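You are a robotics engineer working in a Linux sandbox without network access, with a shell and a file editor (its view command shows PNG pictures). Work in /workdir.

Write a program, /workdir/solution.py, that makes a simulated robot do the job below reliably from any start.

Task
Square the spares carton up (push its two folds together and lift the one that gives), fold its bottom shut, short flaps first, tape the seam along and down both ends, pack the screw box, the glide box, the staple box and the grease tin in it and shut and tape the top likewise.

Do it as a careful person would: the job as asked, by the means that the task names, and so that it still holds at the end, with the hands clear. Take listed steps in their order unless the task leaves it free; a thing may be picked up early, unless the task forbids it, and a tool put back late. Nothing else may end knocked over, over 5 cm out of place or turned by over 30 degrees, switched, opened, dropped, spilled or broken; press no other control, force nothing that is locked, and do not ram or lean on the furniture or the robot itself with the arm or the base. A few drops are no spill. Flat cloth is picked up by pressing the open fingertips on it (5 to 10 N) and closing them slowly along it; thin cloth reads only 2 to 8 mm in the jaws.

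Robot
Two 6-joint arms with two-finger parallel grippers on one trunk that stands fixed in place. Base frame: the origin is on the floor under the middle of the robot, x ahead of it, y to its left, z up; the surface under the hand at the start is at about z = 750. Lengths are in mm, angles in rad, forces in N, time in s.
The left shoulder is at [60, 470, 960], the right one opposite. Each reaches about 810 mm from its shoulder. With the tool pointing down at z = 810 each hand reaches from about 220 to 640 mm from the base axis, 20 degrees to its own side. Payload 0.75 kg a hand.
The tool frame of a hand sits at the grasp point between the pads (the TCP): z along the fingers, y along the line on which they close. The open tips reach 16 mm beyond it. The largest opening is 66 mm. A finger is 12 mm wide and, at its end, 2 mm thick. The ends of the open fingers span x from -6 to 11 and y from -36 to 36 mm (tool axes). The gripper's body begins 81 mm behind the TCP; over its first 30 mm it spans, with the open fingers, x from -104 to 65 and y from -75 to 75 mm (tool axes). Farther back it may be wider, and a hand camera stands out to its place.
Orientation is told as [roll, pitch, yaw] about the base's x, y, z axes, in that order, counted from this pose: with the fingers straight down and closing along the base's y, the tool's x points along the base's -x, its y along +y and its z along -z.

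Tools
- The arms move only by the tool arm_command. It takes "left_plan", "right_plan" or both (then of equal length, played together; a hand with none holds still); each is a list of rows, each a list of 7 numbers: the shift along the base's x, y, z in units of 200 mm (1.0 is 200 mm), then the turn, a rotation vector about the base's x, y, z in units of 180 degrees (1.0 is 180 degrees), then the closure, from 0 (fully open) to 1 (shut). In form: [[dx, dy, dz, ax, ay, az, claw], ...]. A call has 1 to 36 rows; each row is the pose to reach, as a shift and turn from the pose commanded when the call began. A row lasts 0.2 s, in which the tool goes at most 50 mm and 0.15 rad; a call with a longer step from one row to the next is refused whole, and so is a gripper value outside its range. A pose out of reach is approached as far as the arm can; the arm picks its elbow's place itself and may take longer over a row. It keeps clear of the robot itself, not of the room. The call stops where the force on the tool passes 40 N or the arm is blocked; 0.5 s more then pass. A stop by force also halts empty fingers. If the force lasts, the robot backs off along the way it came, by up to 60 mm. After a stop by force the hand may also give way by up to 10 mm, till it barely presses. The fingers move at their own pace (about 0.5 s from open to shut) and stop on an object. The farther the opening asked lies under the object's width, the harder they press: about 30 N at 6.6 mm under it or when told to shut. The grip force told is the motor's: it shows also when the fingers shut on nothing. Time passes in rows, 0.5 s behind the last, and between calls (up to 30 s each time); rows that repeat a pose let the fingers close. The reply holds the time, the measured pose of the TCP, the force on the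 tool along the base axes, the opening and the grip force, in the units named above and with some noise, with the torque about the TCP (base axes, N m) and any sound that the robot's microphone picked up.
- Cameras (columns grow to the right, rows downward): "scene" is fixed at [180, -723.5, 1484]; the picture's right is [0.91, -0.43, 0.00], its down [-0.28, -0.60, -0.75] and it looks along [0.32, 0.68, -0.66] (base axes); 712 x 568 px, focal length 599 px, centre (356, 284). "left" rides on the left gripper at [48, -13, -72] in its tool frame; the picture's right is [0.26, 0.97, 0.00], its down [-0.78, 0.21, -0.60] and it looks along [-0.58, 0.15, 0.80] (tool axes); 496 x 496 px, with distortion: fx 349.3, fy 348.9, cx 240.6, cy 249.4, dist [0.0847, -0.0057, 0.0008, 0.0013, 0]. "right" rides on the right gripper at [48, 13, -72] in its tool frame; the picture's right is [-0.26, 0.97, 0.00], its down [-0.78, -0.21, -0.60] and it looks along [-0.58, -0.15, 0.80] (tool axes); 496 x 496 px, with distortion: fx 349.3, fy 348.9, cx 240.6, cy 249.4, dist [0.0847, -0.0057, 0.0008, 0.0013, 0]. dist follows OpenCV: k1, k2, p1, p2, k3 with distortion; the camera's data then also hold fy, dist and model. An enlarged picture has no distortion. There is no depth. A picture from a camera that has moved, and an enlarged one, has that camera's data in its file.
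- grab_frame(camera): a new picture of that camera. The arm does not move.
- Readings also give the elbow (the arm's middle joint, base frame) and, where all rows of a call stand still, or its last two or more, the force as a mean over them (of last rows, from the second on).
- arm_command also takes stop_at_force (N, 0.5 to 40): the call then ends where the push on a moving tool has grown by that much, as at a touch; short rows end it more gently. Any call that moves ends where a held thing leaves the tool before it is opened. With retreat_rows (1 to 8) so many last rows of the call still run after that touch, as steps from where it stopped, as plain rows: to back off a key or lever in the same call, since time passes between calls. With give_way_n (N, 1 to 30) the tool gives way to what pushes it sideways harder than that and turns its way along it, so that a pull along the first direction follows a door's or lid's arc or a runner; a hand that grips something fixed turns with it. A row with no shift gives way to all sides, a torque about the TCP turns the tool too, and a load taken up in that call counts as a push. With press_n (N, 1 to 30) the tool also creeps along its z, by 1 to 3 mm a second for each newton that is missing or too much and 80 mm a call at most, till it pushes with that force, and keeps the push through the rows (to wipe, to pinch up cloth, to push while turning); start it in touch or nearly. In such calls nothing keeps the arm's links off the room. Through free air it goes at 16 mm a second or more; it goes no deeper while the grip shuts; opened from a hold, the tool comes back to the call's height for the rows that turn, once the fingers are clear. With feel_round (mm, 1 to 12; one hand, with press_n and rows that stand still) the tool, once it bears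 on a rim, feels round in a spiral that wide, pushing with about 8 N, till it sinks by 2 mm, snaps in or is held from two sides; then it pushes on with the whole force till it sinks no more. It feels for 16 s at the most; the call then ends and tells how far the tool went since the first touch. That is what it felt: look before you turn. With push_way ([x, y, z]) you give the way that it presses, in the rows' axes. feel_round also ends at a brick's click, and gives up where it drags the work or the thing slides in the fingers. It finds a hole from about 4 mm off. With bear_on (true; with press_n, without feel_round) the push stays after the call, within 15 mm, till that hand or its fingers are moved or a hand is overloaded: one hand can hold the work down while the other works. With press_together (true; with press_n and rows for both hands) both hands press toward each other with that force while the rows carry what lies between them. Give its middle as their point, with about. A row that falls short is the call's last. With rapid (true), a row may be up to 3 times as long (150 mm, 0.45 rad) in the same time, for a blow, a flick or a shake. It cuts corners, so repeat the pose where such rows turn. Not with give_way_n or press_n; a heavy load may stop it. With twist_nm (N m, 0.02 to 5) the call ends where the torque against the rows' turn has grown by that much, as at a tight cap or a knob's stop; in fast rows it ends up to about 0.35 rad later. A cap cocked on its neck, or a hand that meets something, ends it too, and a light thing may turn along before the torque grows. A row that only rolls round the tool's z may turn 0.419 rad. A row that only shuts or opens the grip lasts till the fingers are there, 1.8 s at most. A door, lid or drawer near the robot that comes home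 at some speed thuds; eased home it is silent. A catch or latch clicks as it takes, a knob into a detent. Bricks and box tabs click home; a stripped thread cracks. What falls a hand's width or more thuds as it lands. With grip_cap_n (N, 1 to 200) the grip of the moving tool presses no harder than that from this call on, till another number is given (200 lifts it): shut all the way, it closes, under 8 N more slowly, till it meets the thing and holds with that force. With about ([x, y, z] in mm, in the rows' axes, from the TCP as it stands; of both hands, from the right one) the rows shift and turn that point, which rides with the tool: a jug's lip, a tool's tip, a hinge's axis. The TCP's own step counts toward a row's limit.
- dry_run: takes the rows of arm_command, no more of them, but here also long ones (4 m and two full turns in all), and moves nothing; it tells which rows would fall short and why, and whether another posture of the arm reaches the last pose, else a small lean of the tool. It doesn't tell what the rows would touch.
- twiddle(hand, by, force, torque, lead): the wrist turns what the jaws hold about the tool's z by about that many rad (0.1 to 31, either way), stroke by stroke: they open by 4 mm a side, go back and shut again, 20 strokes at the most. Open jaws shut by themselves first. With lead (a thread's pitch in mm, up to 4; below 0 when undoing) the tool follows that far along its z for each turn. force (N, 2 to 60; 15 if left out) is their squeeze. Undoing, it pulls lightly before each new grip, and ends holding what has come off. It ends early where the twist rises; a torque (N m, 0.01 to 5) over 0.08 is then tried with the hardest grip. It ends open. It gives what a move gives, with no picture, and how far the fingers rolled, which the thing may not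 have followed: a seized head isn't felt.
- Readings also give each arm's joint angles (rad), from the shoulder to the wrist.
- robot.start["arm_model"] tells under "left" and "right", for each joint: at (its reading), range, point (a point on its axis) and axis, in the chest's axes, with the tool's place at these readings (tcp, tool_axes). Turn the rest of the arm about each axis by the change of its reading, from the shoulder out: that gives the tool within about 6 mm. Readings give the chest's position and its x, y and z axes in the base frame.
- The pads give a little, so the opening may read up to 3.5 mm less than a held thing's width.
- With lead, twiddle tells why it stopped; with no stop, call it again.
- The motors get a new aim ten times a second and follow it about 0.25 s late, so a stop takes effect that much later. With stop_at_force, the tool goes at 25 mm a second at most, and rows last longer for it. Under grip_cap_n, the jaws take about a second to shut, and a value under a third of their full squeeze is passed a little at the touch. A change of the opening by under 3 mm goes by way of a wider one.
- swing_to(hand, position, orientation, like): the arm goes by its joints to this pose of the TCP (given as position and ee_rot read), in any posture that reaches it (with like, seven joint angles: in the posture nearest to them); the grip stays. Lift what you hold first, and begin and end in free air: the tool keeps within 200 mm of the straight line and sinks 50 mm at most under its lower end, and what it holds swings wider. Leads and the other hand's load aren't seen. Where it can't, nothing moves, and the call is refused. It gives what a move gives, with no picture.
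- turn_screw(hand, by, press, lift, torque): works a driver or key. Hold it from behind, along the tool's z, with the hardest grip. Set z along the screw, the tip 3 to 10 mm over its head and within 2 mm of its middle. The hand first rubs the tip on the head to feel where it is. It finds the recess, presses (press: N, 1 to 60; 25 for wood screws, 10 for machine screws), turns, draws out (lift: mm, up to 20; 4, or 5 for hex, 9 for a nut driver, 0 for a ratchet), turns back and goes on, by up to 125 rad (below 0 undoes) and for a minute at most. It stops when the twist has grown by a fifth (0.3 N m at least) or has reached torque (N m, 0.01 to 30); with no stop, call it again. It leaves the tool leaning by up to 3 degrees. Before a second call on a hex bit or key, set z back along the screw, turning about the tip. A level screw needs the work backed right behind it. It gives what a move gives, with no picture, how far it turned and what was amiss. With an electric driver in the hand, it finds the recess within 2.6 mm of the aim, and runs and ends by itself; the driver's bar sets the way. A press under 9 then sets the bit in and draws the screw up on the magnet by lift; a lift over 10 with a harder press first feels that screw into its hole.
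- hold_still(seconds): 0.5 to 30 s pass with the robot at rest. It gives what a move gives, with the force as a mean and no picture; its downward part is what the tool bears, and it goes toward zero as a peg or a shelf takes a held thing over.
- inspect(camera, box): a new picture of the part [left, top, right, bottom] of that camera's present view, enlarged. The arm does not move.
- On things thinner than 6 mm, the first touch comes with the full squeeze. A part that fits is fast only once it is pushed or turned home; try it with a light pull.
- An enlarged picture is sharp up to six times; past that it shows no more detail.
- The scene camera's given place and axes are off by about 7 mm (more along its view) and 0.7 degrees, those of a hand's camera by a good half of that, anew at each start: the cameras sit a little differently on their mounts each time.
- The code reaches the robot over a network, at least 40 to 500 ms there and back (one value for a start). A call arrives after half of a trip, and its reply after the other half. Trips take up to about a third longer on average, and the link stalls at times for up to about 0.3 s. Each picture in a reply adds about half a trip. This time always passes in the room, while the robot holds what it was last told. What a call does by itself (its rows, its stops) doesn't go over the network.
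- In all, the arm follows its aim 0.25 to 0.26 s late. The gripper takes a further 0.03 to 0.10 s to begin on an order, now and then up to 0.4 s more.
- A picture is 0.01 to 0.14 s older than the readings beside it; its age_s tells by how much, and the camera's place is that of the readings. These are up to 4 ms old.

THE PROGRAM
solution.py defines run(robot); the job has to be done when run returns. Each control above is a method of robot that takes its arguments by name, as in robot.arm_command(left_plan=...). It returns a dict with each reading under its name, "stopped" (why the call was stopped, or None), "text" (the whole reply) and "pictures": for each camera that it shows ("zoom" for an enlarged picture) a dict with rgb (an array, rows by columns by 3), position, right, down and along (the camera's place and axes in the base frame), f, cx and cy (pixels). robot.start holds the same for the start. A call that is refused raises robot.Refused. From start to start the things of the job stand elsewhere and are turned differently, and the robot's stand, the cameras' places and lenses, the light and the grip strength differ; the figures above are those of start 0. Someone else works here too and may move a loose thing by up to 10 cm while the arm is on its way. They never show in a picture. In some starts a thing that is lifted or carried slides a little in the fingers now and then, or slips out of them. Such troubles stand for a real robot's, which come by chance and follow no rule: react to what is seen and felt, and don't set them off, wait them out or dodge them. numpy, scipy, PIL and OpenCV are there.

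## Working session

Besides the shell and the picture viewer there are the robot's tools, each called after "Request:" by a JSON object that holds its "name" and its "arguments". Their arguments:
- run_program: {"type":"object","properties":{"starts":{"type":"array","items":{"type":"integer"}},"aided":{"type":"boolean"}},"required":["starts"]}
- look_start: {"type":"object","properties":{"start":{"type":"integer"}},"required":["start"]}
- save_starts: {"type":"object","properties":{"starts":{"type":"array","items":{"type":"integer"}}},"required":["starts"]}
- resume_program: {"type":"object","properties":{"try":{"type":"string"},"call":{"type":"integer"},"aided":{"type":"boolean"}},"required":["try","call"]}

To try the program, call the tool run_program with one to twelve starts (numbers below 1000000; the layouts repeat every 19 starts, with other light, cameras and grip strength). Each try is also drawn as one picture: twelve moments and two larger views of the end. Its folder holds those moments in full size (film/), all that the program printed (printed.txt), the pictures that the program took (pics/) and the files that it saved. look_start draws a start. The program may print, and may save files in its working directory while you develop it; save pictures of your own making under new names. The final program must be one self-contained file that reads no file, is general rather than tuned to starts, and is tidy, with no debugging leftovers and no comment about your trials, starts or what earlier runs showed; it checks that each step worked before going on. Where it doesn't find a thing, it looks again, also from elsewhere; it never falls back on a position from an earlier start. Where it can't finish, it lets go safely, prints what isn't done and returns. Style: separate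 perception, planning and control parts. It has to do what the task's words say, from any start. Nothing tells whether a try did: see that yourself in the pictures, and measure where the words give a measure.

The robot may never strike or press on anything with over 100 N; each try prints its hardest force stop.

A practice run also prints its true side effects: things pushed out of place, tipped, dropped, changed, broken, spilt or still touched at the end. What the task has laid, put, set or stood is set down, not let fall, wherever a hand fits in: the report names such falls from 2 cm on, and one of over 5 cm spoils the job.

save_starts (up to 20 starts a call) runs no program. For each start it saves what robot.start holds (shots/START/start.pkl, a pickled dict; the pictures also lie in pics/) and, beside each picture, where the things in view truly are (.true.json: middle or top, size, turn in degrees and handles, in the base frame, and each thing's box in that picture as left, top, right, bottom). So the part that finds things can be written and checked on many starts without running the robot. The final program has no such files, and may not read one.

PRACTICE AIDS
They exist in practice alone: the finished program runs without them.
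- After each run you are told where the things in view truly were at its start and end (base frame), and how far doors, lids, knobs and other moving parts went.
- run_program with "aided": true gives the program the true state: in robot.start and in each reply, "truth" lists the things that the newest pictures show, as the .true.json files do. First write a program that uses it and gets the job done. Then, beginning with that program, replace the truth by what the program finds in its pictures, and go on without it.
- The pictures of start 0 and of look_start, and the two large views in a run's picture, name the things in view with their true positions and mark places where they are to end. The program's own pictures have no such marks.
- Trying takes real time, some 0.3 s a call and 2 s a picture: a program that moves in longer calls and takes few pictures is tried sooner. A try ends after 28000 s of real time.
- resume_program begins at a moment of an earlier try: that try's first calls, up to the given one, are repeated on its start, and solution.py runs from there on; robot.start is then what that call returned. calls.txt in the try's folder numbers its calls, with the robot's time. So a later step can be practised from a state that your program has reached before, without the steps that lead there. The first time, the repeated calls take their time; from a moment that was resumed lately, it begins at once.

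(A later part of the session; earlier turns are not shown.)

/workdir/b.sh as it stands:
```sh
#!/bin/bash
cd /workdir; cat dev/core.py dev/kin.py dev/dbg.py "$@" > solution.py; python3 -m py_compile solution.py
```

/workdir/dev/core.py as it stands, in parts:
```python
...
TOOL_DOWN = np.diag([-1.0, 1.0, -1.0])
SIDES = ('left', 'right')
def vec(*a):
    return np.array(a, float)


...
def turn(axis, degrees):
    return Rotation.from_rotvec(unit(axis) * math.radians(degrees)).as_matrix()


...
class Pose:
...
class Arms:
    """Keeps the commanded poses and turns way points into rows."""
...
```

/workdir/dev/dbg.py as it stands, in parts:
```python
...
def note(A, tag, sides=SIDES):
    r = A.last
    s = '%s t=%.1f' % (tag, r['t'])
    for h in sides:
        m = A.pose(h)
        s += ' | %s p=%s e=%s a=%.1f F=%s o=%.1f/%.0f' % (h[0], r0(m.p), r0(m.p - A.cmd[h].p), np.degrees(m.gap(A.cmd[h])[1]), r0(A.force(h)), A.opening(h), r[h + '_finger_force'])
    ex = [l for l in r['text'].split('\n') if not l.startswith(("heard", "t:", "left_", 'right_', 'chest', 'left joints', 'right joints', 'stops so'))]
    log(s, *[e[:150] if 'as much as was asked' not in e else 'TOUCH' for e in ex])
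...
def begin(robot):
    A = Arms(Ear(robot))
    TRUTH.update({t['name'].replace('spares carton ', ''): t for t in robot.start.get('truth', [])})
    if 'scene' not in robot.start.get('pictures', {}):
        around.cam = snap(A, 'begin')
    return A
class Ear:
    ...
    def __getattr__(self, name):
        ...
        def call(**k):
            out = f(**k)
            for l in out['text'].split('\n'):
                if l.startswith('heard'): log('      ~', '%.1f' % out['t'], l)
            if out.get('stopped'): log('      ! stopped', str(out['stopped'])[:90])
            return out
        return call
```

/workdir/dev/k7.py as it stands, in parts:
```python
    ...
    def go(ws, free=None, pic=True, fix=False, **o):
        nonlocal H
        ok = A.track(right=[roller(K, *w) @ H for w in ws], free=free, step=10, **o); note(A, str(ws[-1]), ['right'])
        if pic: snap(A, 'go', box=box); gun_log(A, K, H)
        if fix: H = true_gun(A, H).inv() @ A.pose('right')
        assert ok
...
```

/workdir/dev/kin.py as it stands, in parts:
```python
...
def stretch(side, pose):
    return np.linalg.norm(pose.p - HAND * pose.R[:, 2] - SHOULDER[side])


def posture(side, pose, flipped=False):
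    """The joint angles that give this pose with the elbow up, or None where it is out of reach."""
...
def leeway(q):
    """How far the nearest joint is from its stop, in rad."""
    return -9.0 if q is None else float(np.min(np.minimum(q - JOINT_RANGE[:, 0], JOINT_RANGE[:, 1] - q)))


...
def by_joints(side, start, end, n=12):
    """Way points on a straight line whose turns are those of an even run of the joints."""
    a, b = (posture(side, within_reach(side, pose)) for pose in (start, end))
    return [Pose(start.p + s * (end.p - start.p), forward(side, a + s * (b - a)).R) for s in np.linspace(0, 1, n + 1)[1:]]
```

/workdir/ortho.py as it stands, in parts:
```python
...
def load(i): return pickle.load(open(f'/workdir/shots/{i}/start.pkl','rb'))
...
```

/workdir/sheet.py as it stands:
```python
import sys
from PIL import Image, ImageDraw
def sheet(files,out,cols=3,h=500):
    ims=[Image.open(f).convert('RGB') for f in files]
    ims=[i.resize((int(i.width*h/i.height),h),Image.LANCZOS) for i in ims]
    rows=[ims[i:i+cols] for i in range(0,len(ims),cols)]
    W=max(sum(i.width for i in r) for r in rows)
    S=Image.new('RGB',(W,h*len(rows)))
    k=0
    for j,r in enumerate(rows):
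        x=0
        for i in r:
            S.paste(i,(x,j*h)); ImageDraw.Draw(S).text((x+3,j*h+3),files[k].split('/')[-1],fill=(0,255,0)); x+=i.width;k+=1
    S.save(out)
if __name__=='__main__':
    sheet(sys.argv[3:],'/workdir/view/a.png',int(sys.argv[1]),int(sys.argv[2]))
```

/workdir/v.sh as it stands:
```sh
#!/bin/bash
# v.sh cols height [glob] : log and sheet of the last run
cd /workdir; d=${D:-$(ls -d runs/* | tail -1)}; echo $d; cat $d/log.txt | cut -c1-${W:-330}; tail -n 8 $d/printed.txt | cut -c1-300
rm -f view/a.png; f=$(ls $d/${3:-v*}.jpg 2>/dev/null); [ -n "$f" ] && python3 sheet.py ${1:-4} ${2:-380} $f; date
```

Request:
{"name": "resume_program", "arguments": {"try": "046_start16", "call": 131, "aided": true}}

```text
start 16: the program ran to its end; ended at 341 s after 54 calls; force stops 1, the hardest at 40 N; side effects: carton back bottom is still touched; tape gun is still touched; picture: runs/048_start16/film.png
truly, at the start (base frame, mm): spares carton middle [421.0, -57.0, 752.0], turned -90.0 degrees; screw box middle [372.0, 225.0, 771.0], turned 2.0 degrees; spares carton inside top [379.0, -57.0, 828.0], turned -90.0 degrees; glide box middle [460.0, 333.0, 781.0], turned 2.0 degrees; staple box middle [464.0, 231.0, 768.0], turned 2.0 degrees; grease tin middle [368.0, 329.0, 774.0], turned 2.0 degrees; spares carton front bottom flap middle [335.0, -57.0, 752.0], turned to 0.0 degrees (shut 90.0, open 0.0); spares carton left bottom flap middle [338.0, -22.0, 758.0], turned to 0.0 degrees (shut 90.0, open 0.0); spares carton back bottom flap middle [335.0, -207.0, 761.0], turned to 0.0 degrees (shut 90.0, open 0.0); spares carton left wall middle [421.0, -22.0, 758.0], turned to 2.0 degrees (shut 90.0, open 0.0); spares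 carton back wall middle [421.0, -207.0, 761.0], turned to 178.0 degrees (shut 90.0, open 0.0); spares carton front top flap middle [507.0, -57.0, 752.0], turned to 0.0 degrees (shut 90.0, open 0.0); spares carton left top flap middle [503.0, -22.0, 758.0], turned to 0.0 degrees (shut 90.0, open 0.0); spares carton back top flap middle [508.0, -207.0, 761.0], turned to 0.0 degrees (shut 90.0, open 0.0); picking tray middle [416.0, 279.0, 757.0], turned 2.0 degrees; screw middle [636.0, 24.0, 821.0], turned -90.0 degrees
truly, at the end (base frame, mm): spares carton middle [369.0, -220.0, 874.0], turned -37.0 degrees; screw box middle [372.0, 225.0, 771.0], turned 2.0 degrees; spares carton inside top [416.0, -159.0, 916.0], turned -37.0 degrees; glide box middle [460.0, 333.0, 781.0], turned 2.0 degrees; staple box middle [464.0, 231.0, 768.0], turned 2.0 degrees; grease tin middle [368.0, 329.0, 774.0], turned 2.0 degrees; spares carton left bottom flap middle [357.0, -115.0, 916.0], turned to 93.9 degrees (shut 90.0, open 0.0); red tape gun middle [301.0, -69.0, 1113.0], turned -103.0 degrees; spares carton left wall middle [327.0, -92.0, 874.0], turned to 89.3 degrees (shut 90.0, open 0.0); spares carton back bottom flap middle [440.0, -129.0, 922.0], turned to 90.2 degrees (shut 90.0, open 0.0); spares carton back wall middle [463.0, -98.0, 874.0], turned to 90.7 degrees (shut 90.0, open 0.0); spares carton front bottom flap middle [392.0, -190.0, 922.0], turned to 90.3 degrees (shut 90.0, open 0.0); spares carton left top flap middle [327.0, -92.0, 792.0], turned to 0.0 degrees (shut 90.0, open 0.0); spares carton back top flap middle [463.0, -99.0, 788.0], turned to 0.5 degrees (shut 90.0, open 0.0); spares carton front top flap middle [370.0, -220.0, 788.0], turned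 to 1.1 degrees (shut 90.0, open 0.0); spares carton right wall middle [506.0, -227.0, 874.0], turned to 89.3 degrees (shut 90.0, open 0.0)
truly, parts that move: spares carton front bottom flap turns from 90 (shut) to 0 (open) degrees: 0 at the start, 0 to 90.5 on the way, 90.3 at the end; spares carton left bottom flap turns from 90 (shut) to 0 (open) degrees: 0 at the start, 0 to 94.1 on the way, 93.9 at the end; spares carton back bottom flap turns from 90 (shut) to 0 (open) degrees: 0 at the start, 0 to 90.4 on the way, 90.2 at the end; spares carton left wall turns from 90 (shut) to 0 (open) degrees: 2 at the start, 2 to 89.4 on the way, 89.3 at the end; spares carton back wall turns from 90 (shut) to 0 (open) degrees: 178 at the start, 90.6 to 178 on the way, 90.7 at the end; spares carton front top flap turns from 90 (shut) to 0 (open) degrees: 0 at the start, 0 to 3.1 on the way, 1.1 at the end; spares carton left top flap turns from 90 (shut) to 0 (open) degrees: 0 at the start, 0 to 0 on the way, 0 at the end; spares carton back top flap turns from 90 (shut) to 0 (open) degrees: 0 at the start, -0.8 to 2.5 on the way, 0.5 at the end
```

```bash
cd /workdir; ./v.sh 5 280
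```

```text
runs/048_start16
  snap 1 begin bbf=89 fbf=90 lbf=94 lw=89 rbf=92 | ton 332,-194,874 y-43 t90 | gun 580,-332,1052 y155 t85
386,-139,874 th137
(142, -58, 38) t=268.4 | r p=606,-330,1006 e=-3,1,-19 a=1.9 F=10,0,-9 o=22.0/32
  snap 2 go bbf=89 fbf=90 lbf=94 lw=89 rbf=92 | ton 332,-194,874 y-43 t90 | gun 577,-324,946 y145 t91
    TRUE roller 138,-24,-55 lean 40 yaw 9.2 tilt -0.9 read 141,-3,-60
(142, -60, 38) t=273.3 | r p=609,-331,1009 e=-2,1,-8 a=0.4 F=14,-1,-3 o=22.0/32
(95, -60, 38) t=276.4 | r p=584,-317,1007 e=6,-20,-12 a=2.4 F=20,-4,-5 o=22.2/32
  snap 3 go bbf=89 fbf=90 lbf=94 lw=89 rbf=92 | ton 332,-193,874 y-43 t90 | gun 560,-311,944 y137 t89
    TRUE roller 125,-5,-73 lean 33 yaw -1.4 tilt 1.0 read 119,-5,-64
      ~ 280.3 heard: rip
      ~ 281.8 heard: rip
(100, 5, 38) t=281.8 | r p=587,-306,1081 e=1,-9,0 a=2.0 F=-14,-2,-8 o=22.3/33
  snap 4 go bbf=89 fbf=90 lbf=94 lw=89 rbf=92 | ton 332,-193,874 y-43 t90 | gun 562,-299,1019 y137 t89
    TRUE roller 116,5,5 lean 34 yaw -1.6 tilt 0.9 read 106,5,19
(108, 38, 32) t=285.6 | r p=578,-296,1111 e=4,2,-12 a=1.4 F=21,0,2 o=22.3/33
  snap 5 go bbf=89 fbf=90 lbf=94 lw=89 rbf=92 | ton 332,-193,874 y-43 t90 | gun 557,-296,1046 y140 t88
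    TRUE roller 121,0,20 lean 28 yaw -0.6 tilt 2.1 read 107,1,34
(88, 36, 28) t=289.2 | r p=550,-276,1127 e=4,2,-9 a=1.3 F=19,0,2 o=22.3/33
  snap 6 go bbf=89 fbf=90 lbf=94 lw=89 rbf=92 | ton 332,-193,874 y-43 t90 | gun 534,-279,1060 y139 t89
    TRUE roller 102,-2,25 lean 23 yaw -0.3 tilt 1.0 read 89,-1,37
      ~ 292.9 heard: rip
(85, -12, 25) t=292.9 | r p=541,-269,1102 e=2,1,8 a=3.4 F=10,1,7 o=21.8/31
  snap 7 go bbf=90 fbf=90 lbf=94 lw=89 rbf=92 | ton 332,-193,874 y-43 t90 | gun 518,-269,1036 y142 t85
    TRUE roller 73,-6,11 lean 29 yaw -3.9 tilt 5.0 read 81,6,8
  snap 8 cam bbf=90 fbf=90 lbf=94 lw=89 rbf=92 | ton 332,-193,874 y-43 t90 | gun 518,-268,1036 y142 t85
      ~ 296.0 heard: rip
      ~ 298.2 heard: rip
      ~ 299.9 heard: rip
(25, -12, 8) t=299.9 | r p=457,-191,1134 e=1,2,13 a=2.2 F=8,3,9 o=21.8/31
  snap 9 go bbf=90 fbf=90 lbf=94 lw=89 | ton 332,-193,874 y-43 t90 | gun 449,-210,1066 y162 t84
    TRUE roller 18,-17,12 lean 11 yaw -3.9 tilt 5.9 read 28,0,10
  snap 10 cam bbf=90 fbf=90 lbf=94 lw=89 | ton 332,-193,874 y-43 t90 | gun 449,-210,1066 y162 t84
      ! stopped stopped in row 5 (left hand): the force on the tool passed its limit at 40 N (the readings
hold t=308.8 | l p=374,-50,948 e=0,0,0 a=0.0 F=1,-1,0 o=0.0/0 stopped in row 5 (left hand): the force on the tool passed its limit at 40 N (the readings are from after the stop); the commanded pose is now the mea
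    tips ['-64,49,61', '85,18,244']
  snap 11 side bbf=90 fbf=90 lbf=94 lw=89 | ton 333,-197,874 y-44 t90 | gun 445,-210,1066 y170 t81
      ~ 318.7 heard: snap
(-90, -12, -30) t=318.7 | r p=274,-19,1127 e=-2,2,10 a=1.3 F=0,-12,-6 o=21.7/30
  snap 12 go bbf=90 fbf=90 lbf=94 lw=89 | ton 334,-196,874 y-44 t90 | gun 299,-70,1083 y-57 t88
    TRUE roller -84,-19,11 lean -30 yaw -10.0 tilt 2.1 read -89,0,8
(-122, -10, -48) t=323.5 | r p=210,40,1092 e=-2,2,5 a=2.5 F=1,-9,-4 o=21.7/30
  snap 13 go bbf=90 fbf=90 lbf=94 lw=89 rbf=92 | ton 334,-196,874 y-44 t90 | gun 242,-18,1064 y-52 t93
    TRUE roller -120,-16,5 lean -46 yaw -11.5 tilt -2.9 read -124,1,3
(-100, -35, -48) t=327.4 | r p=226,29,1056 e=-4,3,12 a=3.0 F=-1,2,0 o=21.8/30
  snap 14 go bbf=90 fbf=90 lbf=94 lw=89 rbf=92 | ton 362,-215,874 y-38 t90 | gun 256,-30,1029 y-54 t93
    TRUE roller -100,-18,-30 lean -47 yaw -13.6 tilt -3.0 read -105,2,-33
(-98, -62, -48) t=329.9 | r p=224,25,1026 e=-6,2,12 a=3.1 F=-2,3,0 o=21.7/30
  snap 15 go bbf=90 fbf=90 lbf=94 lw=89 rbf=92 | ton 364,-216,874 y-38 t90 | gun 255,-34,999 y-54 t92
    TRUE roller -98,-23,-59 lean -47 yaw -12.3 tilt -1.9 read -104,-4,-64
(-125, -55, -15) t=334.9 | r p=288,-27,1075 e=-2,6,0 a=1.5 F=3,14,-2 o=21.7/30
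  snap 16 go bbf=90 fbf=90 lbf=94 lw=89 rbf=91 | ton 369,-220,874 y-37 t90 | gun 301,-71,1022 y-73 t85
    TRUE roller -118,-19,-53 lean -16 yaw -13.7 tilt 5.1 read -124,0,-56
(-150, 50, -5) t=340.1 | r p=297,-32,1172 e=0,9,-6 a=1.1 F=0,2,-10 o=21.7/29
  snap 17 go bbf=90 fbf=90 lbf=94 lw=89 | ton 369,-220,874 y-37 t90 | gun 301,-69,1113 y-103 t82
    TRUE roller -146,-20,43 lean -5 yaw -11.9 tilt 8.0 read -151,1,40
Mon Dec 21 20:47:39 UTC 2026
```

View /workdir/view/a.png

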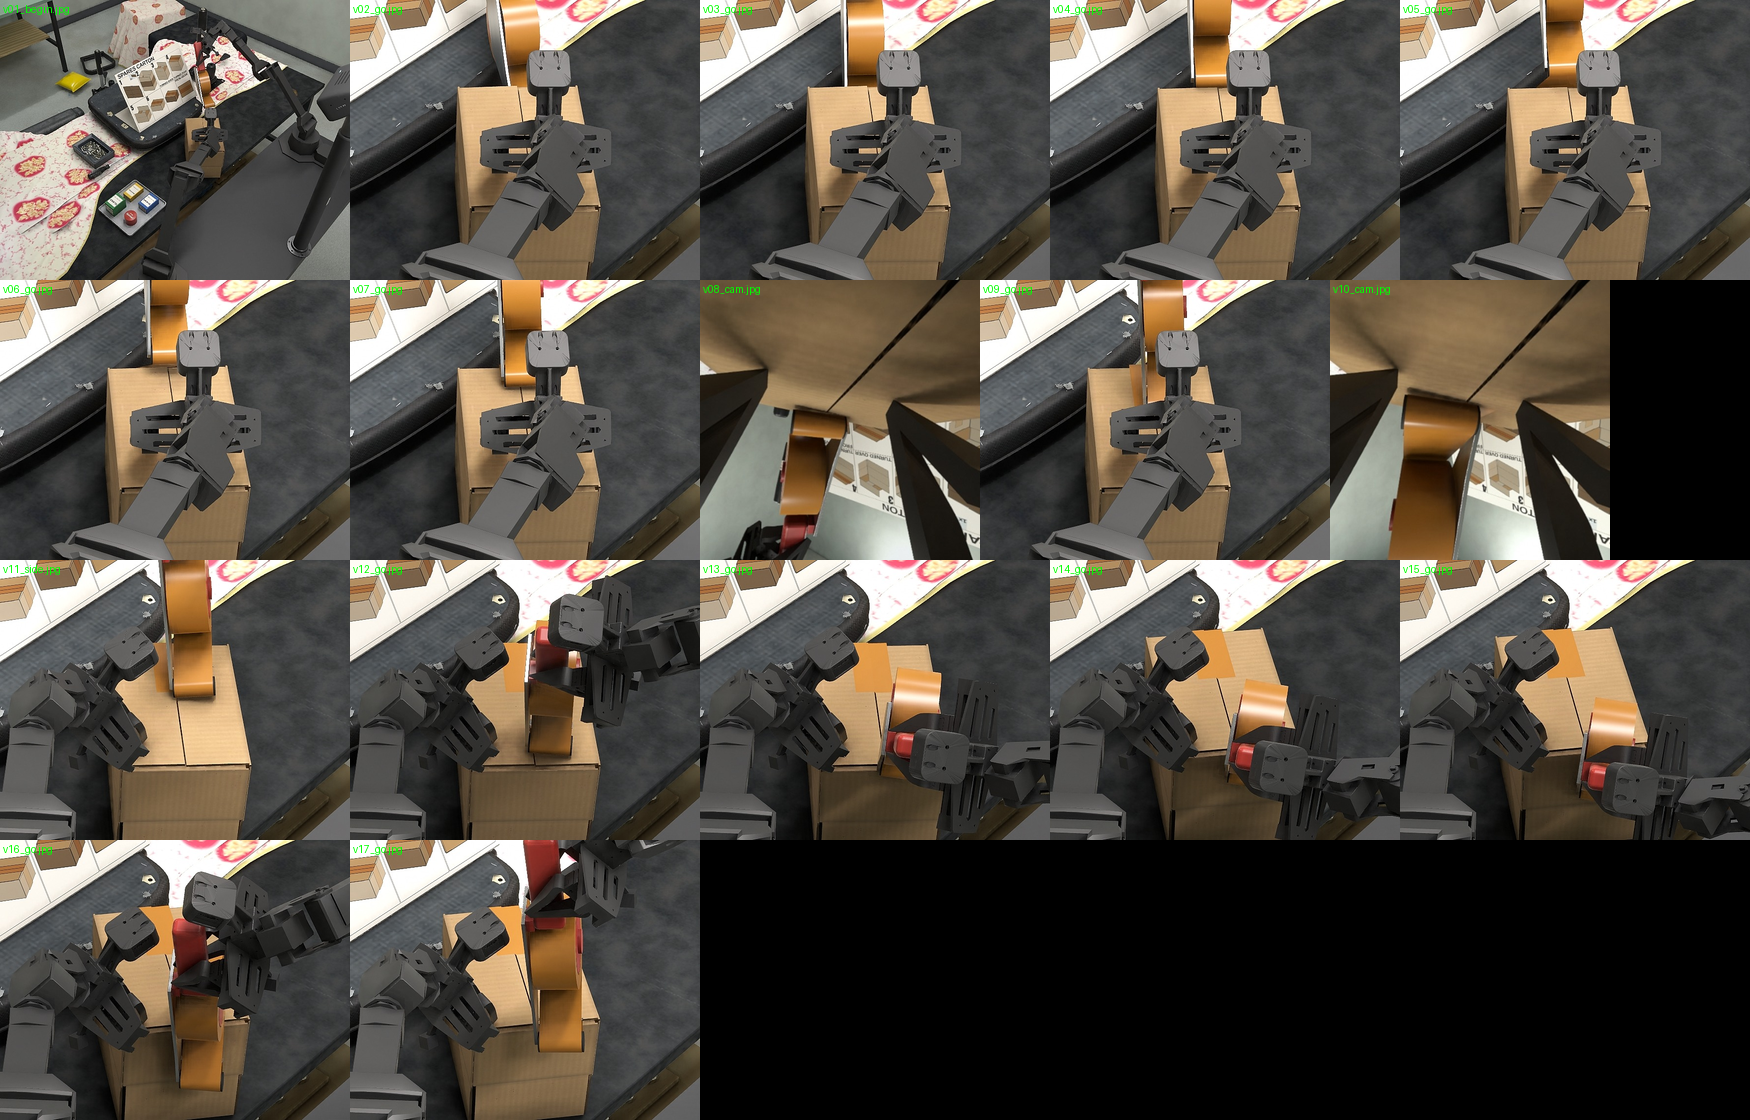

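```bash
cd /workdir; d=runs/048_start16; python3 sheet.py 3 520 $d/v04* $d/v07* $d/v09* $d/v11* $d/v13* $d/v17*; ls $d $d/film
```

```text
runs/048_start16:
calls.txt
film
film.png
log.txt
pics
printed.txt
solution.py
v01_begin.jpg
v02_go.jpg
v03_go.jpg
v04_go.jpg
v05_go.jpg
v06_go.jpg
v07_go.jpg
v08_cam.jpg
v09_go.jpg
v10_cam.jpg
v11_side.jpg
v12_go.jpg
v13_go.jpg
v14_go.jpg
v15_go.jpg
v16_go.jpg
v17_go.jpg

runs/048_start16/film:
00_262s.png
01_263s.png
02_263s.png
03_277s.png
04_277s.png
05_293s.png
06_293s.png
07_309s.png
08_309s.png
09_326s.png
10_326s.png
11_341s.png
```

View /workdir/view/a.png

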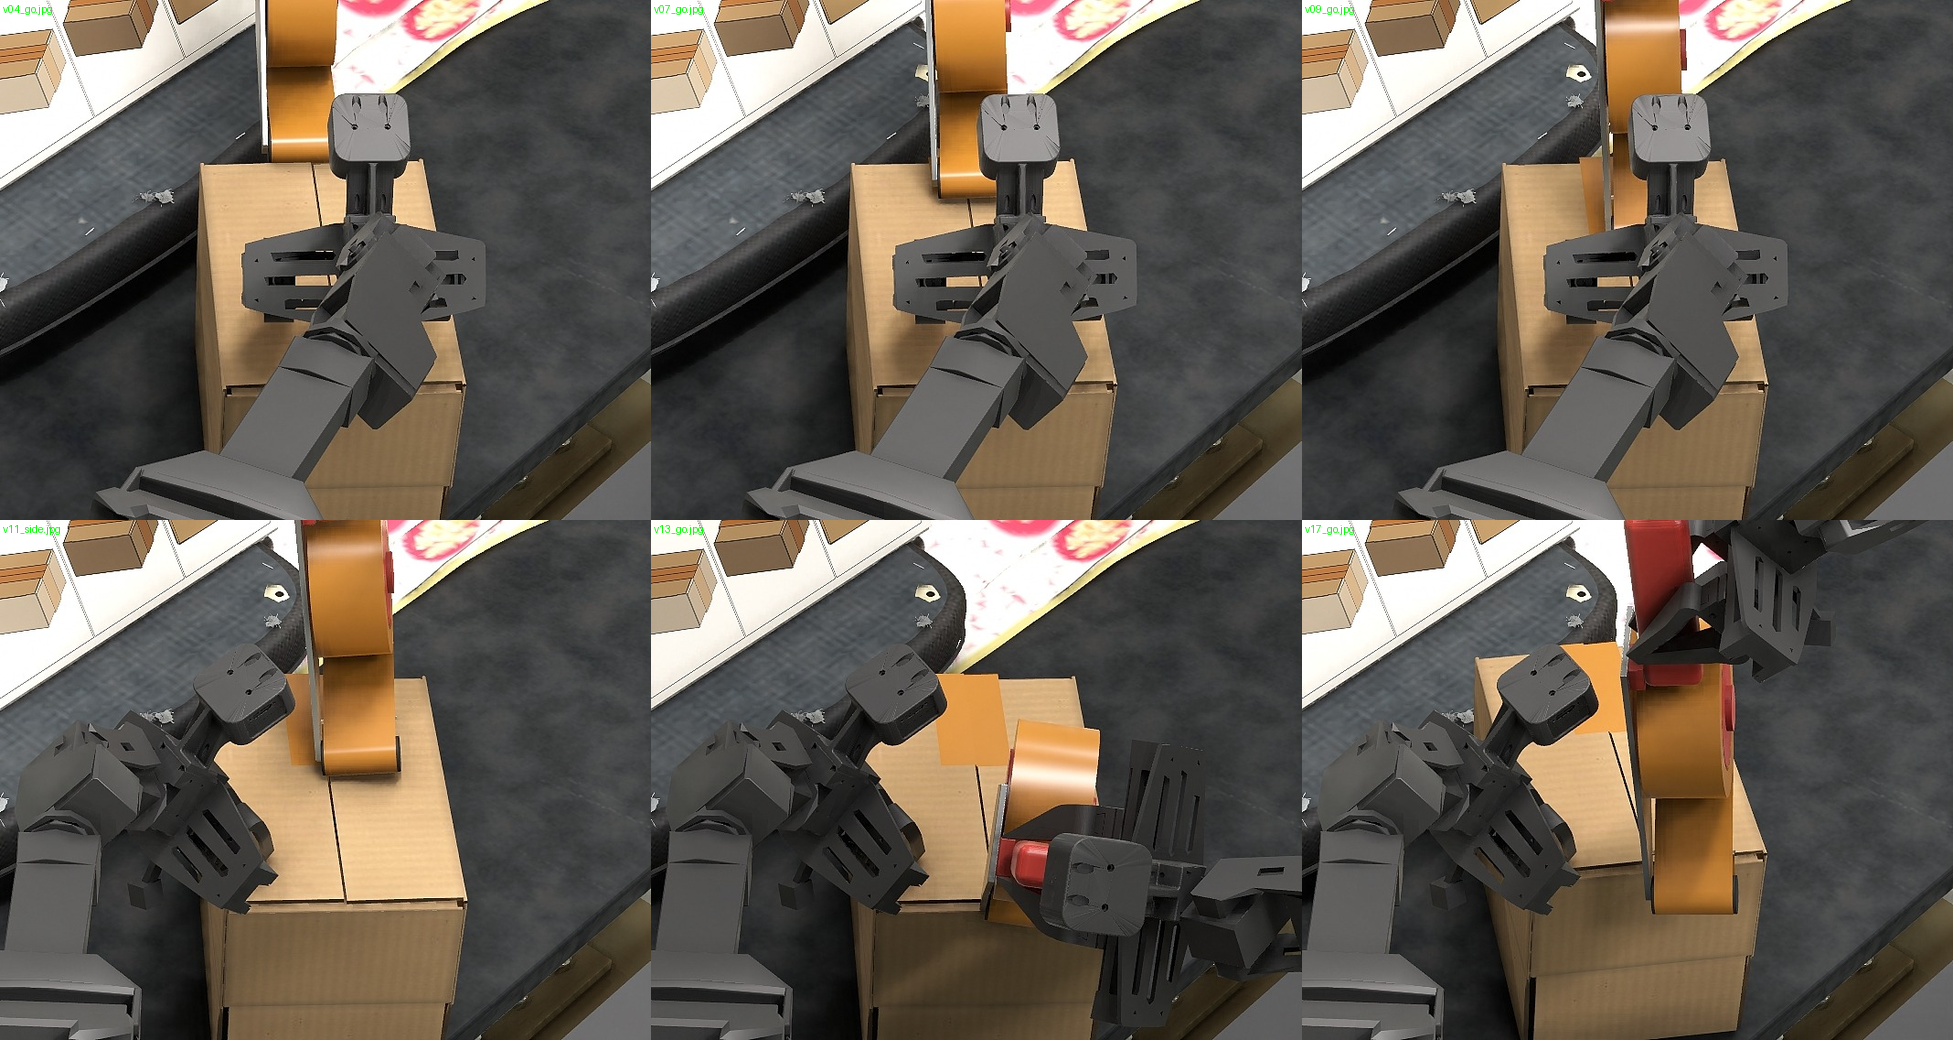

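View /workdir/runs/048_start16/film.png

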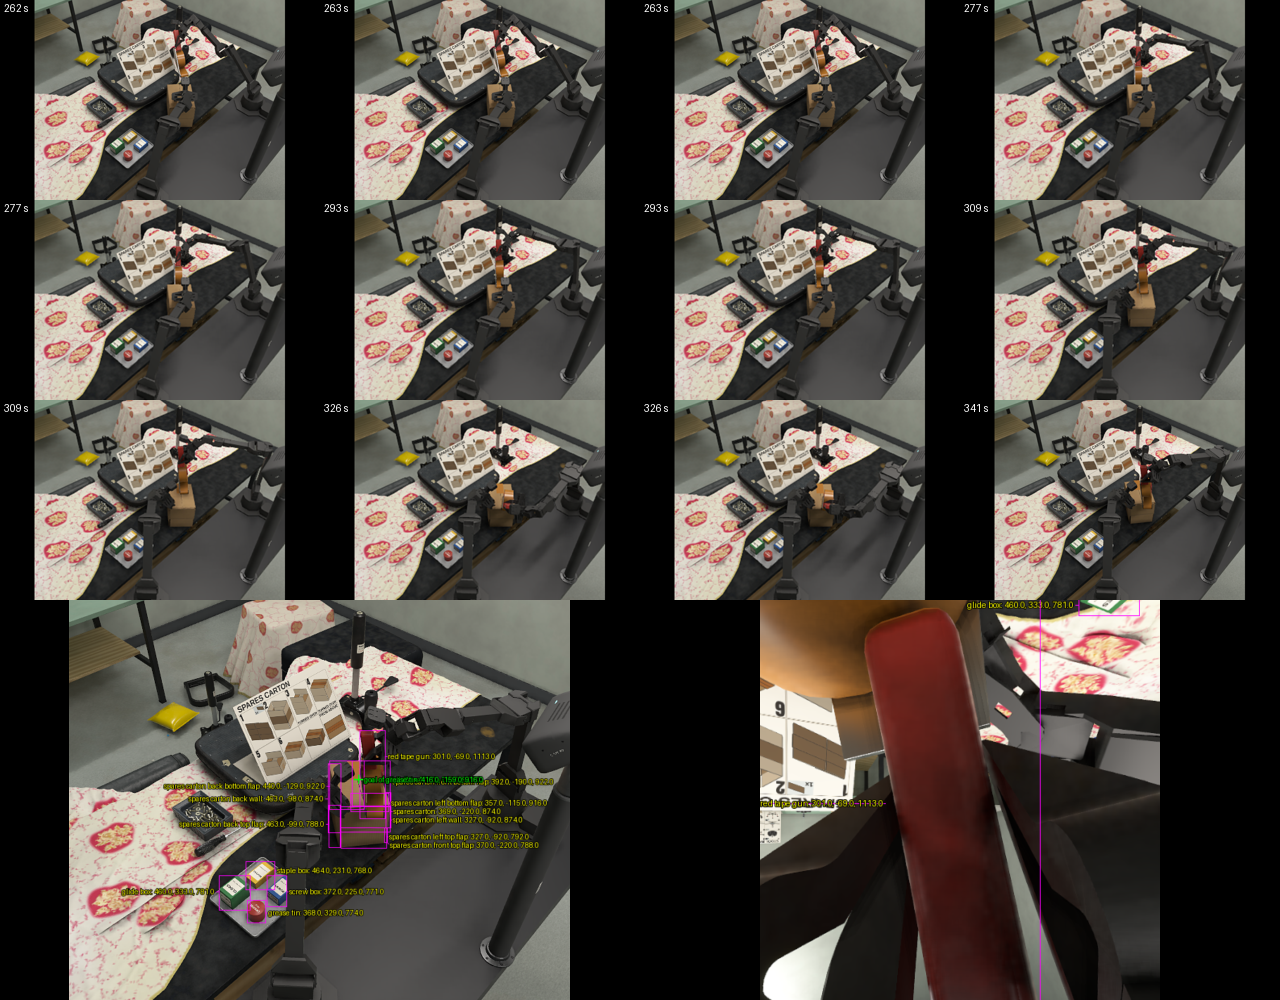

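```bash
cd /workdir
python3 - <<'EOF'
s=open('/workdir/dev/dbg.py').read()
s=s.replace("""            out = f(**k)
""","""            out = f(**k)
            import pickle
            with open('rec.pkl', 'ab') as fh:
                pickle.dump((name, k, {a: b for a, b in out.items() if a not in ('pictures', 'text')}, {s: (c.p, c.R) for s, c in Ear.A.cmd.items()}), fh)
""").replace("    A = Arms(Ear(robot))\n","    A = Ear.A = Arms(Ear(robot))\n")
open('/workdir/dev/dbg.py','w').write(s)
EOF
cat > dev/c1.py <<'EOF'
def run(robot):
    import pickle
    A = begin(robot); rng = np.random.default_rng(1); data = []
    for side in SIDES:
        m = 1 if side == 'left' else -1
        other = 'right' if side == 'left' else 'left'
        A.go(other, by_joints(other, A.cmd[other], Pose((250, -m * 480, 1100), TOOL_DOWN)))
        n = 0
        while n < 26:
            p = vec(rng.uniform(250, 500), m * rng.uniform(-100, 450), rng.uniform(1000, 1130))
            R = turn(vec(*rng.normal(size=2), 0), rng.uniform(0, 60)) @ turn(Z, rng.uniform(-180, 180)) @ TOOL_DOWN
            P = Pose(p, R); q = posture(side, P)
            if leeway(q) < .25 or abs(q[5]) < .3 or stretch(side, P) > 590 or stretch(side, P) < 300: continue
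            c, d = P @ vec(48, 0, -72), R @ vec(-.58, m * .15, .8)
            if d[2] > -.5: continue
            hit = c + d * (760 - c[2]) / d[2]
            if not (380 < hit[0] < 680 and -150 < m * hit[1] < 250): continue
            if np.abs(q - posture(side, A.cmd[side])).max() > 2.2: continue
            A.go(side, by_joints(side, A.cmd[side], P), hold=3, twist=.13); note(A, str(n), [side]); n += 1
            r = A.robot.grab_frame(camera=side)
            data.append(dict(side=side, pic=r['pictures'][side], last={k: v for k, v in A.last.items() if k not in ('pictures', 'truth')}, cmd=(A.cmd[side].p, A.cmd[side].R), truth=r.get('truth')))
    pickle.dump((robot.start, data), open('cal.pkl', 'wb'))
EOF
./b.sh dev/c1.py; python3 -c "import cv2; print(cv2.__version__, hasattr(cv2,'SIFT_create'))"
```

```text
4.12.0 True
```

Request:
{"name": "run_program", "arguments": {"starts": [16,5], "aided": true}}

```text
start 16: the program ran to its end; ended at 294 s after 107 calls; force stops 0; side effects: none; picture: runs/049_start16/film.png
truly, at the start (base frame, mm): spares carton middle [421.0, -57.0, 752.0], turned -90.0 degrees; screw box middle [372.0, 225.0, 771.0], turned 2.0 degrees; spares carton inside top [379.0, -57.0, 828.0], turned -90.0 degrees; glide box middle [460.0, 333.0, 781.0], turned 2.0 degrees; staple box middle [464.0, 231.0, 768.0], turned 2.0 degrees; grease tin middle [368.0, 329.0, 774.0], turned 2.0 degrees; spares carton front bottom flap middle [335.0, -57.0, 752.0], turned to 0.0 degrees (shut 90.0, open 0.0); spares carton left bottom flap middle [338.0, -22.0, 758.0], turned to 0.0 degrees (shut 90.0, open 0.0); spares carton back bottom flap middle [335.0, -207.0, 761.0], turned to 0.0 degrees (shut 90.0, open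 0.0); spares carton left wall middle [421.0, -22.0, 758.0], turned to 2.0 degrees (shut 90.0, open 0.0); spares carton back wall middle [421.0, -207.0, 761.0], turned to 178.0 degrees (shut 90.0, open 0.0); spares carton front top flap middle [507.0, -57.0, 752.0], turned to 0.0 degrees (shut 90.0, open 0.0); spares carton left top flap middle [503.0, -22.0, 758.0], turned to 0.0 degrees (shut 90.0, open 0.0); spares carton back top flap middle [508.0, -207.0, 761.0], turned to 0.0 degrees (shut 90.0, open 0.0); picking tray middle [416.0, 279.0, 757.0], turned 2.0 degrees; screw middle [636.0, 24.0, 821.0], turned -90.0 degrees
truly, at the end (base frame, mm): spares carton middle [421.0, -57.0, 752.0], turned -90.0 degrees; screw box middle [372.0, 225.0, 771.0], turned 2.0 degrees; spares carton inside top [379.0, -57.0, 828.0], turned -90.0 degrees; glide box middle [460.0, 333.0, 781.0], turned 2.0 degrees; staple box middle [464.0, 231.0, 768.0], turned 2.0 degrees; grease tin middle [368.0, 329.0, 774.0], turned 2.0 degrees; spares carton left wall middle [421.0, -22.0, 758.0], turned to 2.0 degrees (shut 90.0, open 0.0); spares carton back wall middle [421.0, -207.0, 761.0], turned to 178.0 degrees (shut 90.0, open 0.0); spares carton front top flap middle [507.0, -57.0, 752.0], turned to 0.0 degrees (shut 90.0, open 0.0); spares carton left top flap middle [503.0, -22.0, 758.0], turned to 0.0 degrees (shut 90.0, open 0.0); spares carton front bottom flap middle [335.0, -57.0, 752.0], turned to 0.0 degrees (shut 90.0, open 0.0); spares carton left bottom flap middle [338.0, -22.0, 758.0], turned to 0.0 degrees (shut 90.0, open 0.0); spares carton back top flap middle [508.0, -207.0, 761.0], turned to 0.0 degrees (shut 90.0, open 0.0); spares carton back bottom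 flap middle [335.0, -207.0, 761.0], turned to 0.0 degrees (shut 90.0, open 0.0); screw middle [636.0, 24.0, 821.0], turned -90.0 degrees; carton leaflet middle [770.0, -210.0, 963.0], turned -90.0 degrees
truly, parts that move: spares carton front bottom flap turns from 90 (shut) to 0 (open) degrees: 0 at the start, 0 to 0 on the way, 0 at the end; spares carton left bottom flap turns from 90 (shut) to 0 (open) degrees: 0 at the start, 0 to 0 on the way, 0 at the end; spares carton back bottom flap turns from 90 (shut) to 0 (open) degrees: 0 at the start, 0 to 0 on the way, 0 at the end; spares carton left wall turns from 90 (shut) to 0 (open) degrees: 2 at the start, 2 to 2 on the way, 2 at the end; spares carton back wall turns from 90 (shut) to 0 (open) degrees: 178 at the start, 178 to 178 on the way, 178 at the end; spares carton front top flap turns from 90 (shut) to 0 (open) degrees: 0 at the start, 0 to 0 on the way, 0 at the end; spares carton left top flap turns from 90 (shut) to 0 (open) degrees: 0 at the start, 0 to 0 on the way, 0 at the end; spares carton back top flap turns from 90 (shut) to 0 (open) degrees: 0 at the start, 0 to 0 on the way, 0 at the end

start 5: the program ran to its end; ended at 245 s after 107 calls; force stops 0; side effects: none; picture: runs/049_start5/film.png
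truly, at the start (base frame, mm): screw box middle [484.0, 350.0, 771.0], turned -180.0 degrees; spares carton inside top [403.0, -64.0, 828.0], turned -93.0 degrees; glide box middle [393.0, 246.0, 781.0], turned -180.0 degrees; staple box middle [392.0, 348.0, 768.0], turned -180.0 degrees; grease tin middle [485.0, 246.0, 774.0], turned -180.0 degrees; picking tray middle [439.0, 298.0, 757.0], turned -180.0 degrees; spares carton left bottom flap middle [364.0, -26.0, 758.0], turned to 0.0 degrees (shut 90.0, open 0.0); spares carton front bottom flap middle [359.0, -61.0, 752.0], turned to 0.0 degrees (shut 90.0, open 0.0); spares carton left wall middle [447.0, -31.0, 758.0], turned to 2.0 degrees (shut 90.0, open 0.0); spares carton back bottom flap middle [351.0, -211.0, 761.0], turned to 0.0 degrees (shut 90.0, open 0.0); spares carton back wall middle [437.0, -215.0, 761.0], turned to 178.0 degrees (shut 90.0, open 0.0); spares carton left top flap middle [529.0, -35.0, 758.0], turned to 0.0 degrees (shut 90.0, open 0.0); cross-head screwdriver middle [666.0, 250.0, 764.0], turned -95.0 degrees; spares carton front top flap middle [531.0, -70.0, 752.0], turned to 0.0 degrees (shut 90.0, open 0.0); screw middle [636.0, 74.0, 821.0], turned -90.0 degrees; spares carton back top flap middle [523.0, -220.0, 761.0], turned to 0.0 degrees (shut 90.0, open 0.0)
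truly, at the end (base frame, mm): spares carton middle [445.0, -66.0, 752.0], turned -93.0 degrees; screw box middle [484.0, 350.0, 771.0], turned -180.0 degrees; spares carton inside top [403.0, -64.0, 828.0], turned -93.0 degrees; glide box middle [393.0, 246.0, 781.0], turned -180.0 degrees; staple box middle [392.0, 348.0, 768.0], turned -180.0 degrees; grease tin middle [485.0, 246.0, 774.0], turned -180.0 degrees; spares carton left wall middle [447.0, -31.0, 758.0], turned to 2.0 degrees (shut 90.0, open 0.0); spares carton left bottom flap middle [364.0, -26.0, 758.0], turned to 0.0 degrees (shut 90.0, open 0.0); spares carton front bottom flap middle [359.0, -61.0, 752.0], turned to 0.0 degrees (shut 90.0, open 0.0); spares carton back wall middle [437.0, -215.0, 761.0], turned to 178.0 degrees (shut 90.0, open 0.0); spares carton back bottom flap middle [351.0, -211.0, 761.0], turned to 0.0 degrees (shut 90.0, open 0.0); spares carton left top flap middle [529.0, -35.0, 758.0], turned to 0.0 degrees (shut 90.0, open 0.0); spares carton front top flap middle [531.0, -70.0, 752.0], turned to 0.0 degrees (shut 90.0, open 0.0); spares carton back top flap middle [523.0, -220.0, 761.0], turned to 0.0 degrees (shut 90.0, open 0.0); screw middle [636.0, 74.0, 821.0], turned -90.0 degrees; carton leaflet middle [770.0, -160.0, 963.0], turned -90.0 degrees
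truly, parts that move: spares carton left bottom flap turns from 90 (shut) to 0 (open) degrees: 0 at the start, 0 to 0 on the way, 0 at the end; spares carton front bottom flap turns from 90 (shut) to 0 (open) degrees: 0 at the start, 0 to 0 on the way, 0 at the end; spares carton left wall turns from 90 (shut) to 0 (open) degrees: 2 at the start, 2 to 2 on the way, 2 at the end; spares carton back bottom flap turns from 90 (shut) to 0 (open) degrees: 0 at the start, 0 to 0 on the way, 0 at the end; spares carton back wall turns from 90 (shut) to 0 (open) degrees: 178 at the start, 178 to 178 on the way, 178 at the end; spares carton left top flap turns from 90 (shut) to 0 (open) degrees: 0 at the start, 0 to 0 on the way, 0 at the end; spares carton front top flap turns from 90 (shut) to 0 (open) degrees: 0 at the start, 0 to 0 on the way, 0 at the end; spares carton back top flap turns from 90 (shut) to 0 (open) degrees: 0 at the start, 0 to 0 on the way, 0 at the end
```

```bash
cd /workdir; ls runs | tail -3; W=120 ./v.sh | head -12; python3 - <<'EOF'
import pickle,glob,numpy as np,cv2
d=sorted(glob.glob('/workdir/runs/*_start16/cal.pkl'))[-1]
st,data=pickle.load(open(d,'rb'))
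print(data[0]['last']['text']); print(st['arm_model']['right']); print({k:v for k,v in data[0]['pic'].items() if k!='rgb'})
ims=[cv2.resize(x['pic']['rgb'],(180,180))[:,:,::-1] for x in data[:50]]
cv2.imwrite('/workdir/view/a.png',np.vstack([np.hstack(ims[i:i+10]) for i in range(0,50,10)]))
EOF
```

```text
048_start16
049_start16
049_start5
runs/049_start5
0 t=9.0 | l p=304,444,1102 e=3,1,3 a=1.2 F=7,1,3 o=65.9/0
1 t=15.1 | l p=464,303,1078 e=-1,0,0 a=2.3 F=-7,4,-3 o=65.9/0
2 t=18.9 | l p=420,215,1014 e=1,1,-6 a=2.6 F=9,-7,1 o=65.9/0
3 t=22.6 | l p=345,152,1115 e=1,0,-1 a=0.8 F=-8,9,-8 o=65.9/0
4 t=26.3 | l p=419,132,1006 e=0,1,3 a=1.1 F=1,-1,4 o=65.9/0
5 t=30.0 | l p=355,274,1039 e=2,-4,-3 a=1.1 F=8,-7,1 o=65.9/0
6 t=33.7 | l p=456,189,1014 e=-2,4,-3 a=1.9 F=-7,8,-2 o=65.9/0
7 t=37.3 | l p=381,370,1057 e=0,-1,0 a=1.9 F=6,-5,3 o=65.9/0
8 t=41.0 | l p=453,412,1021 e=-2,-1,0 a=1.4 F=-9,1,-4 o=65.9/0
9 t=44.7 | l p=458,342,1038 e=1,1,-5 a=2.6 F=9,-1,1 o=65.9/0
10 t=48.4 | l p=324,93,1023 e=-3,2,-1 a=1.1 F=-6,12,-4 o=65.9/0
t: 7.2
left_position: [302.2, 443.7, 1099.5]
left_ee_rot: [-0.253, -0.321, -0.697]
left_ft_force: [6.6, 0.2, 2.4]
left_mean force: [6.64, 0.78, 2.7]
left_moment: [0.14, -0.17, 0.11]
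left_opening: 66.1
left_finger_force: 0.0
left_joint angles: [-0.223, -0.412, 0.0, 1.902, 0.407, 1.66, -0.927]
left_elbow: [-3.5, 456.3, 1259.2]
right_position: [250.4, -478.0, 1102.1]
right_ee_rot: [0.014, 0.007, -0.001]
right_ft_force: [1.5, 0.6, -3.7]
right_mean force: [1.16, 0.84, -4.0]
right_moment: [-0.1, -0.22, -0.04]
right_opening: 65.9
right_finger_force: 0.1
right_joint angles: [-0.056, -0.539, 0.0, 1.93, 0.014, 1.759, -0.056]
right_elbow: [-43.0, -465.5, 1249.3]
left joints allow a turn about the tool's z of: [2.094, -3.84]
chest position: [-0.1, 0.1, 960.2]
chest axes: [[1.0, 0.0, 0.0], [0.0, 1.0, 0.0], [0.0, 0.0, 1.0]]
{'at': [0.92642, 0.37472, 0.0, 1.25367, 0.00052, 1.52961, 0.92101], 'range': [[-3.05433, 3.05433], [-1.81514, 1.22173], [0.0, 0.0], [0.03491, 3.10669], [-3.05433, 3.05433], [-1.8326, 2.19911], [-3.05433, 3.05433]], 'point': [[60.0, -470.0, -48.1], [60.0, -470.0, 0.0], [60.0, -470.0, 0.0], [159.2, -337.9, 257.4], [279.2, -178.3, 245.9], [339.2, -98.5, 240.1], [338.1, -99.8, 135.4]], 'axis': [[0.0, 0.0, 1.0], [-0.7994, 0.6007, 0.0], [0.0, 0.0, 0.0], [-0.7994, 0.6007, 0.0], [0.5997, 0.7981, -0.0576], [-0.7994, 0.6008, 0.0006], [-0.0103, -0.0128, -0.9999]], 'slides': [False, False, False, False, False, False, False], 'tcp': [337.2, -101.1, 40.4], 'tool_axes': [[-0.9999, -0.0045, 0.0096], [-0.0046, 0.9999, -0.0128], [-0.0095, -0.0128, -0.9999]]}
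{'position': array([ 253.1,  492.6, 1153. ]), 'right': array([ 0.4734,  0.8241, -0.311 ]), 'down': array([ 0.6611, -0.0991,  0.7438]), 'along': array([ 0.5821, -0.5577, -0.5918]), 'f': 349.3, 'cx': 240.6, 'cy': 249.4, 'fy': 348.9, 'dist': array([ 0.0847, -0.0057,  0.0008,  0.0013,  0.    ]), 'model': 'radial', 'age_s': 0.095}
```

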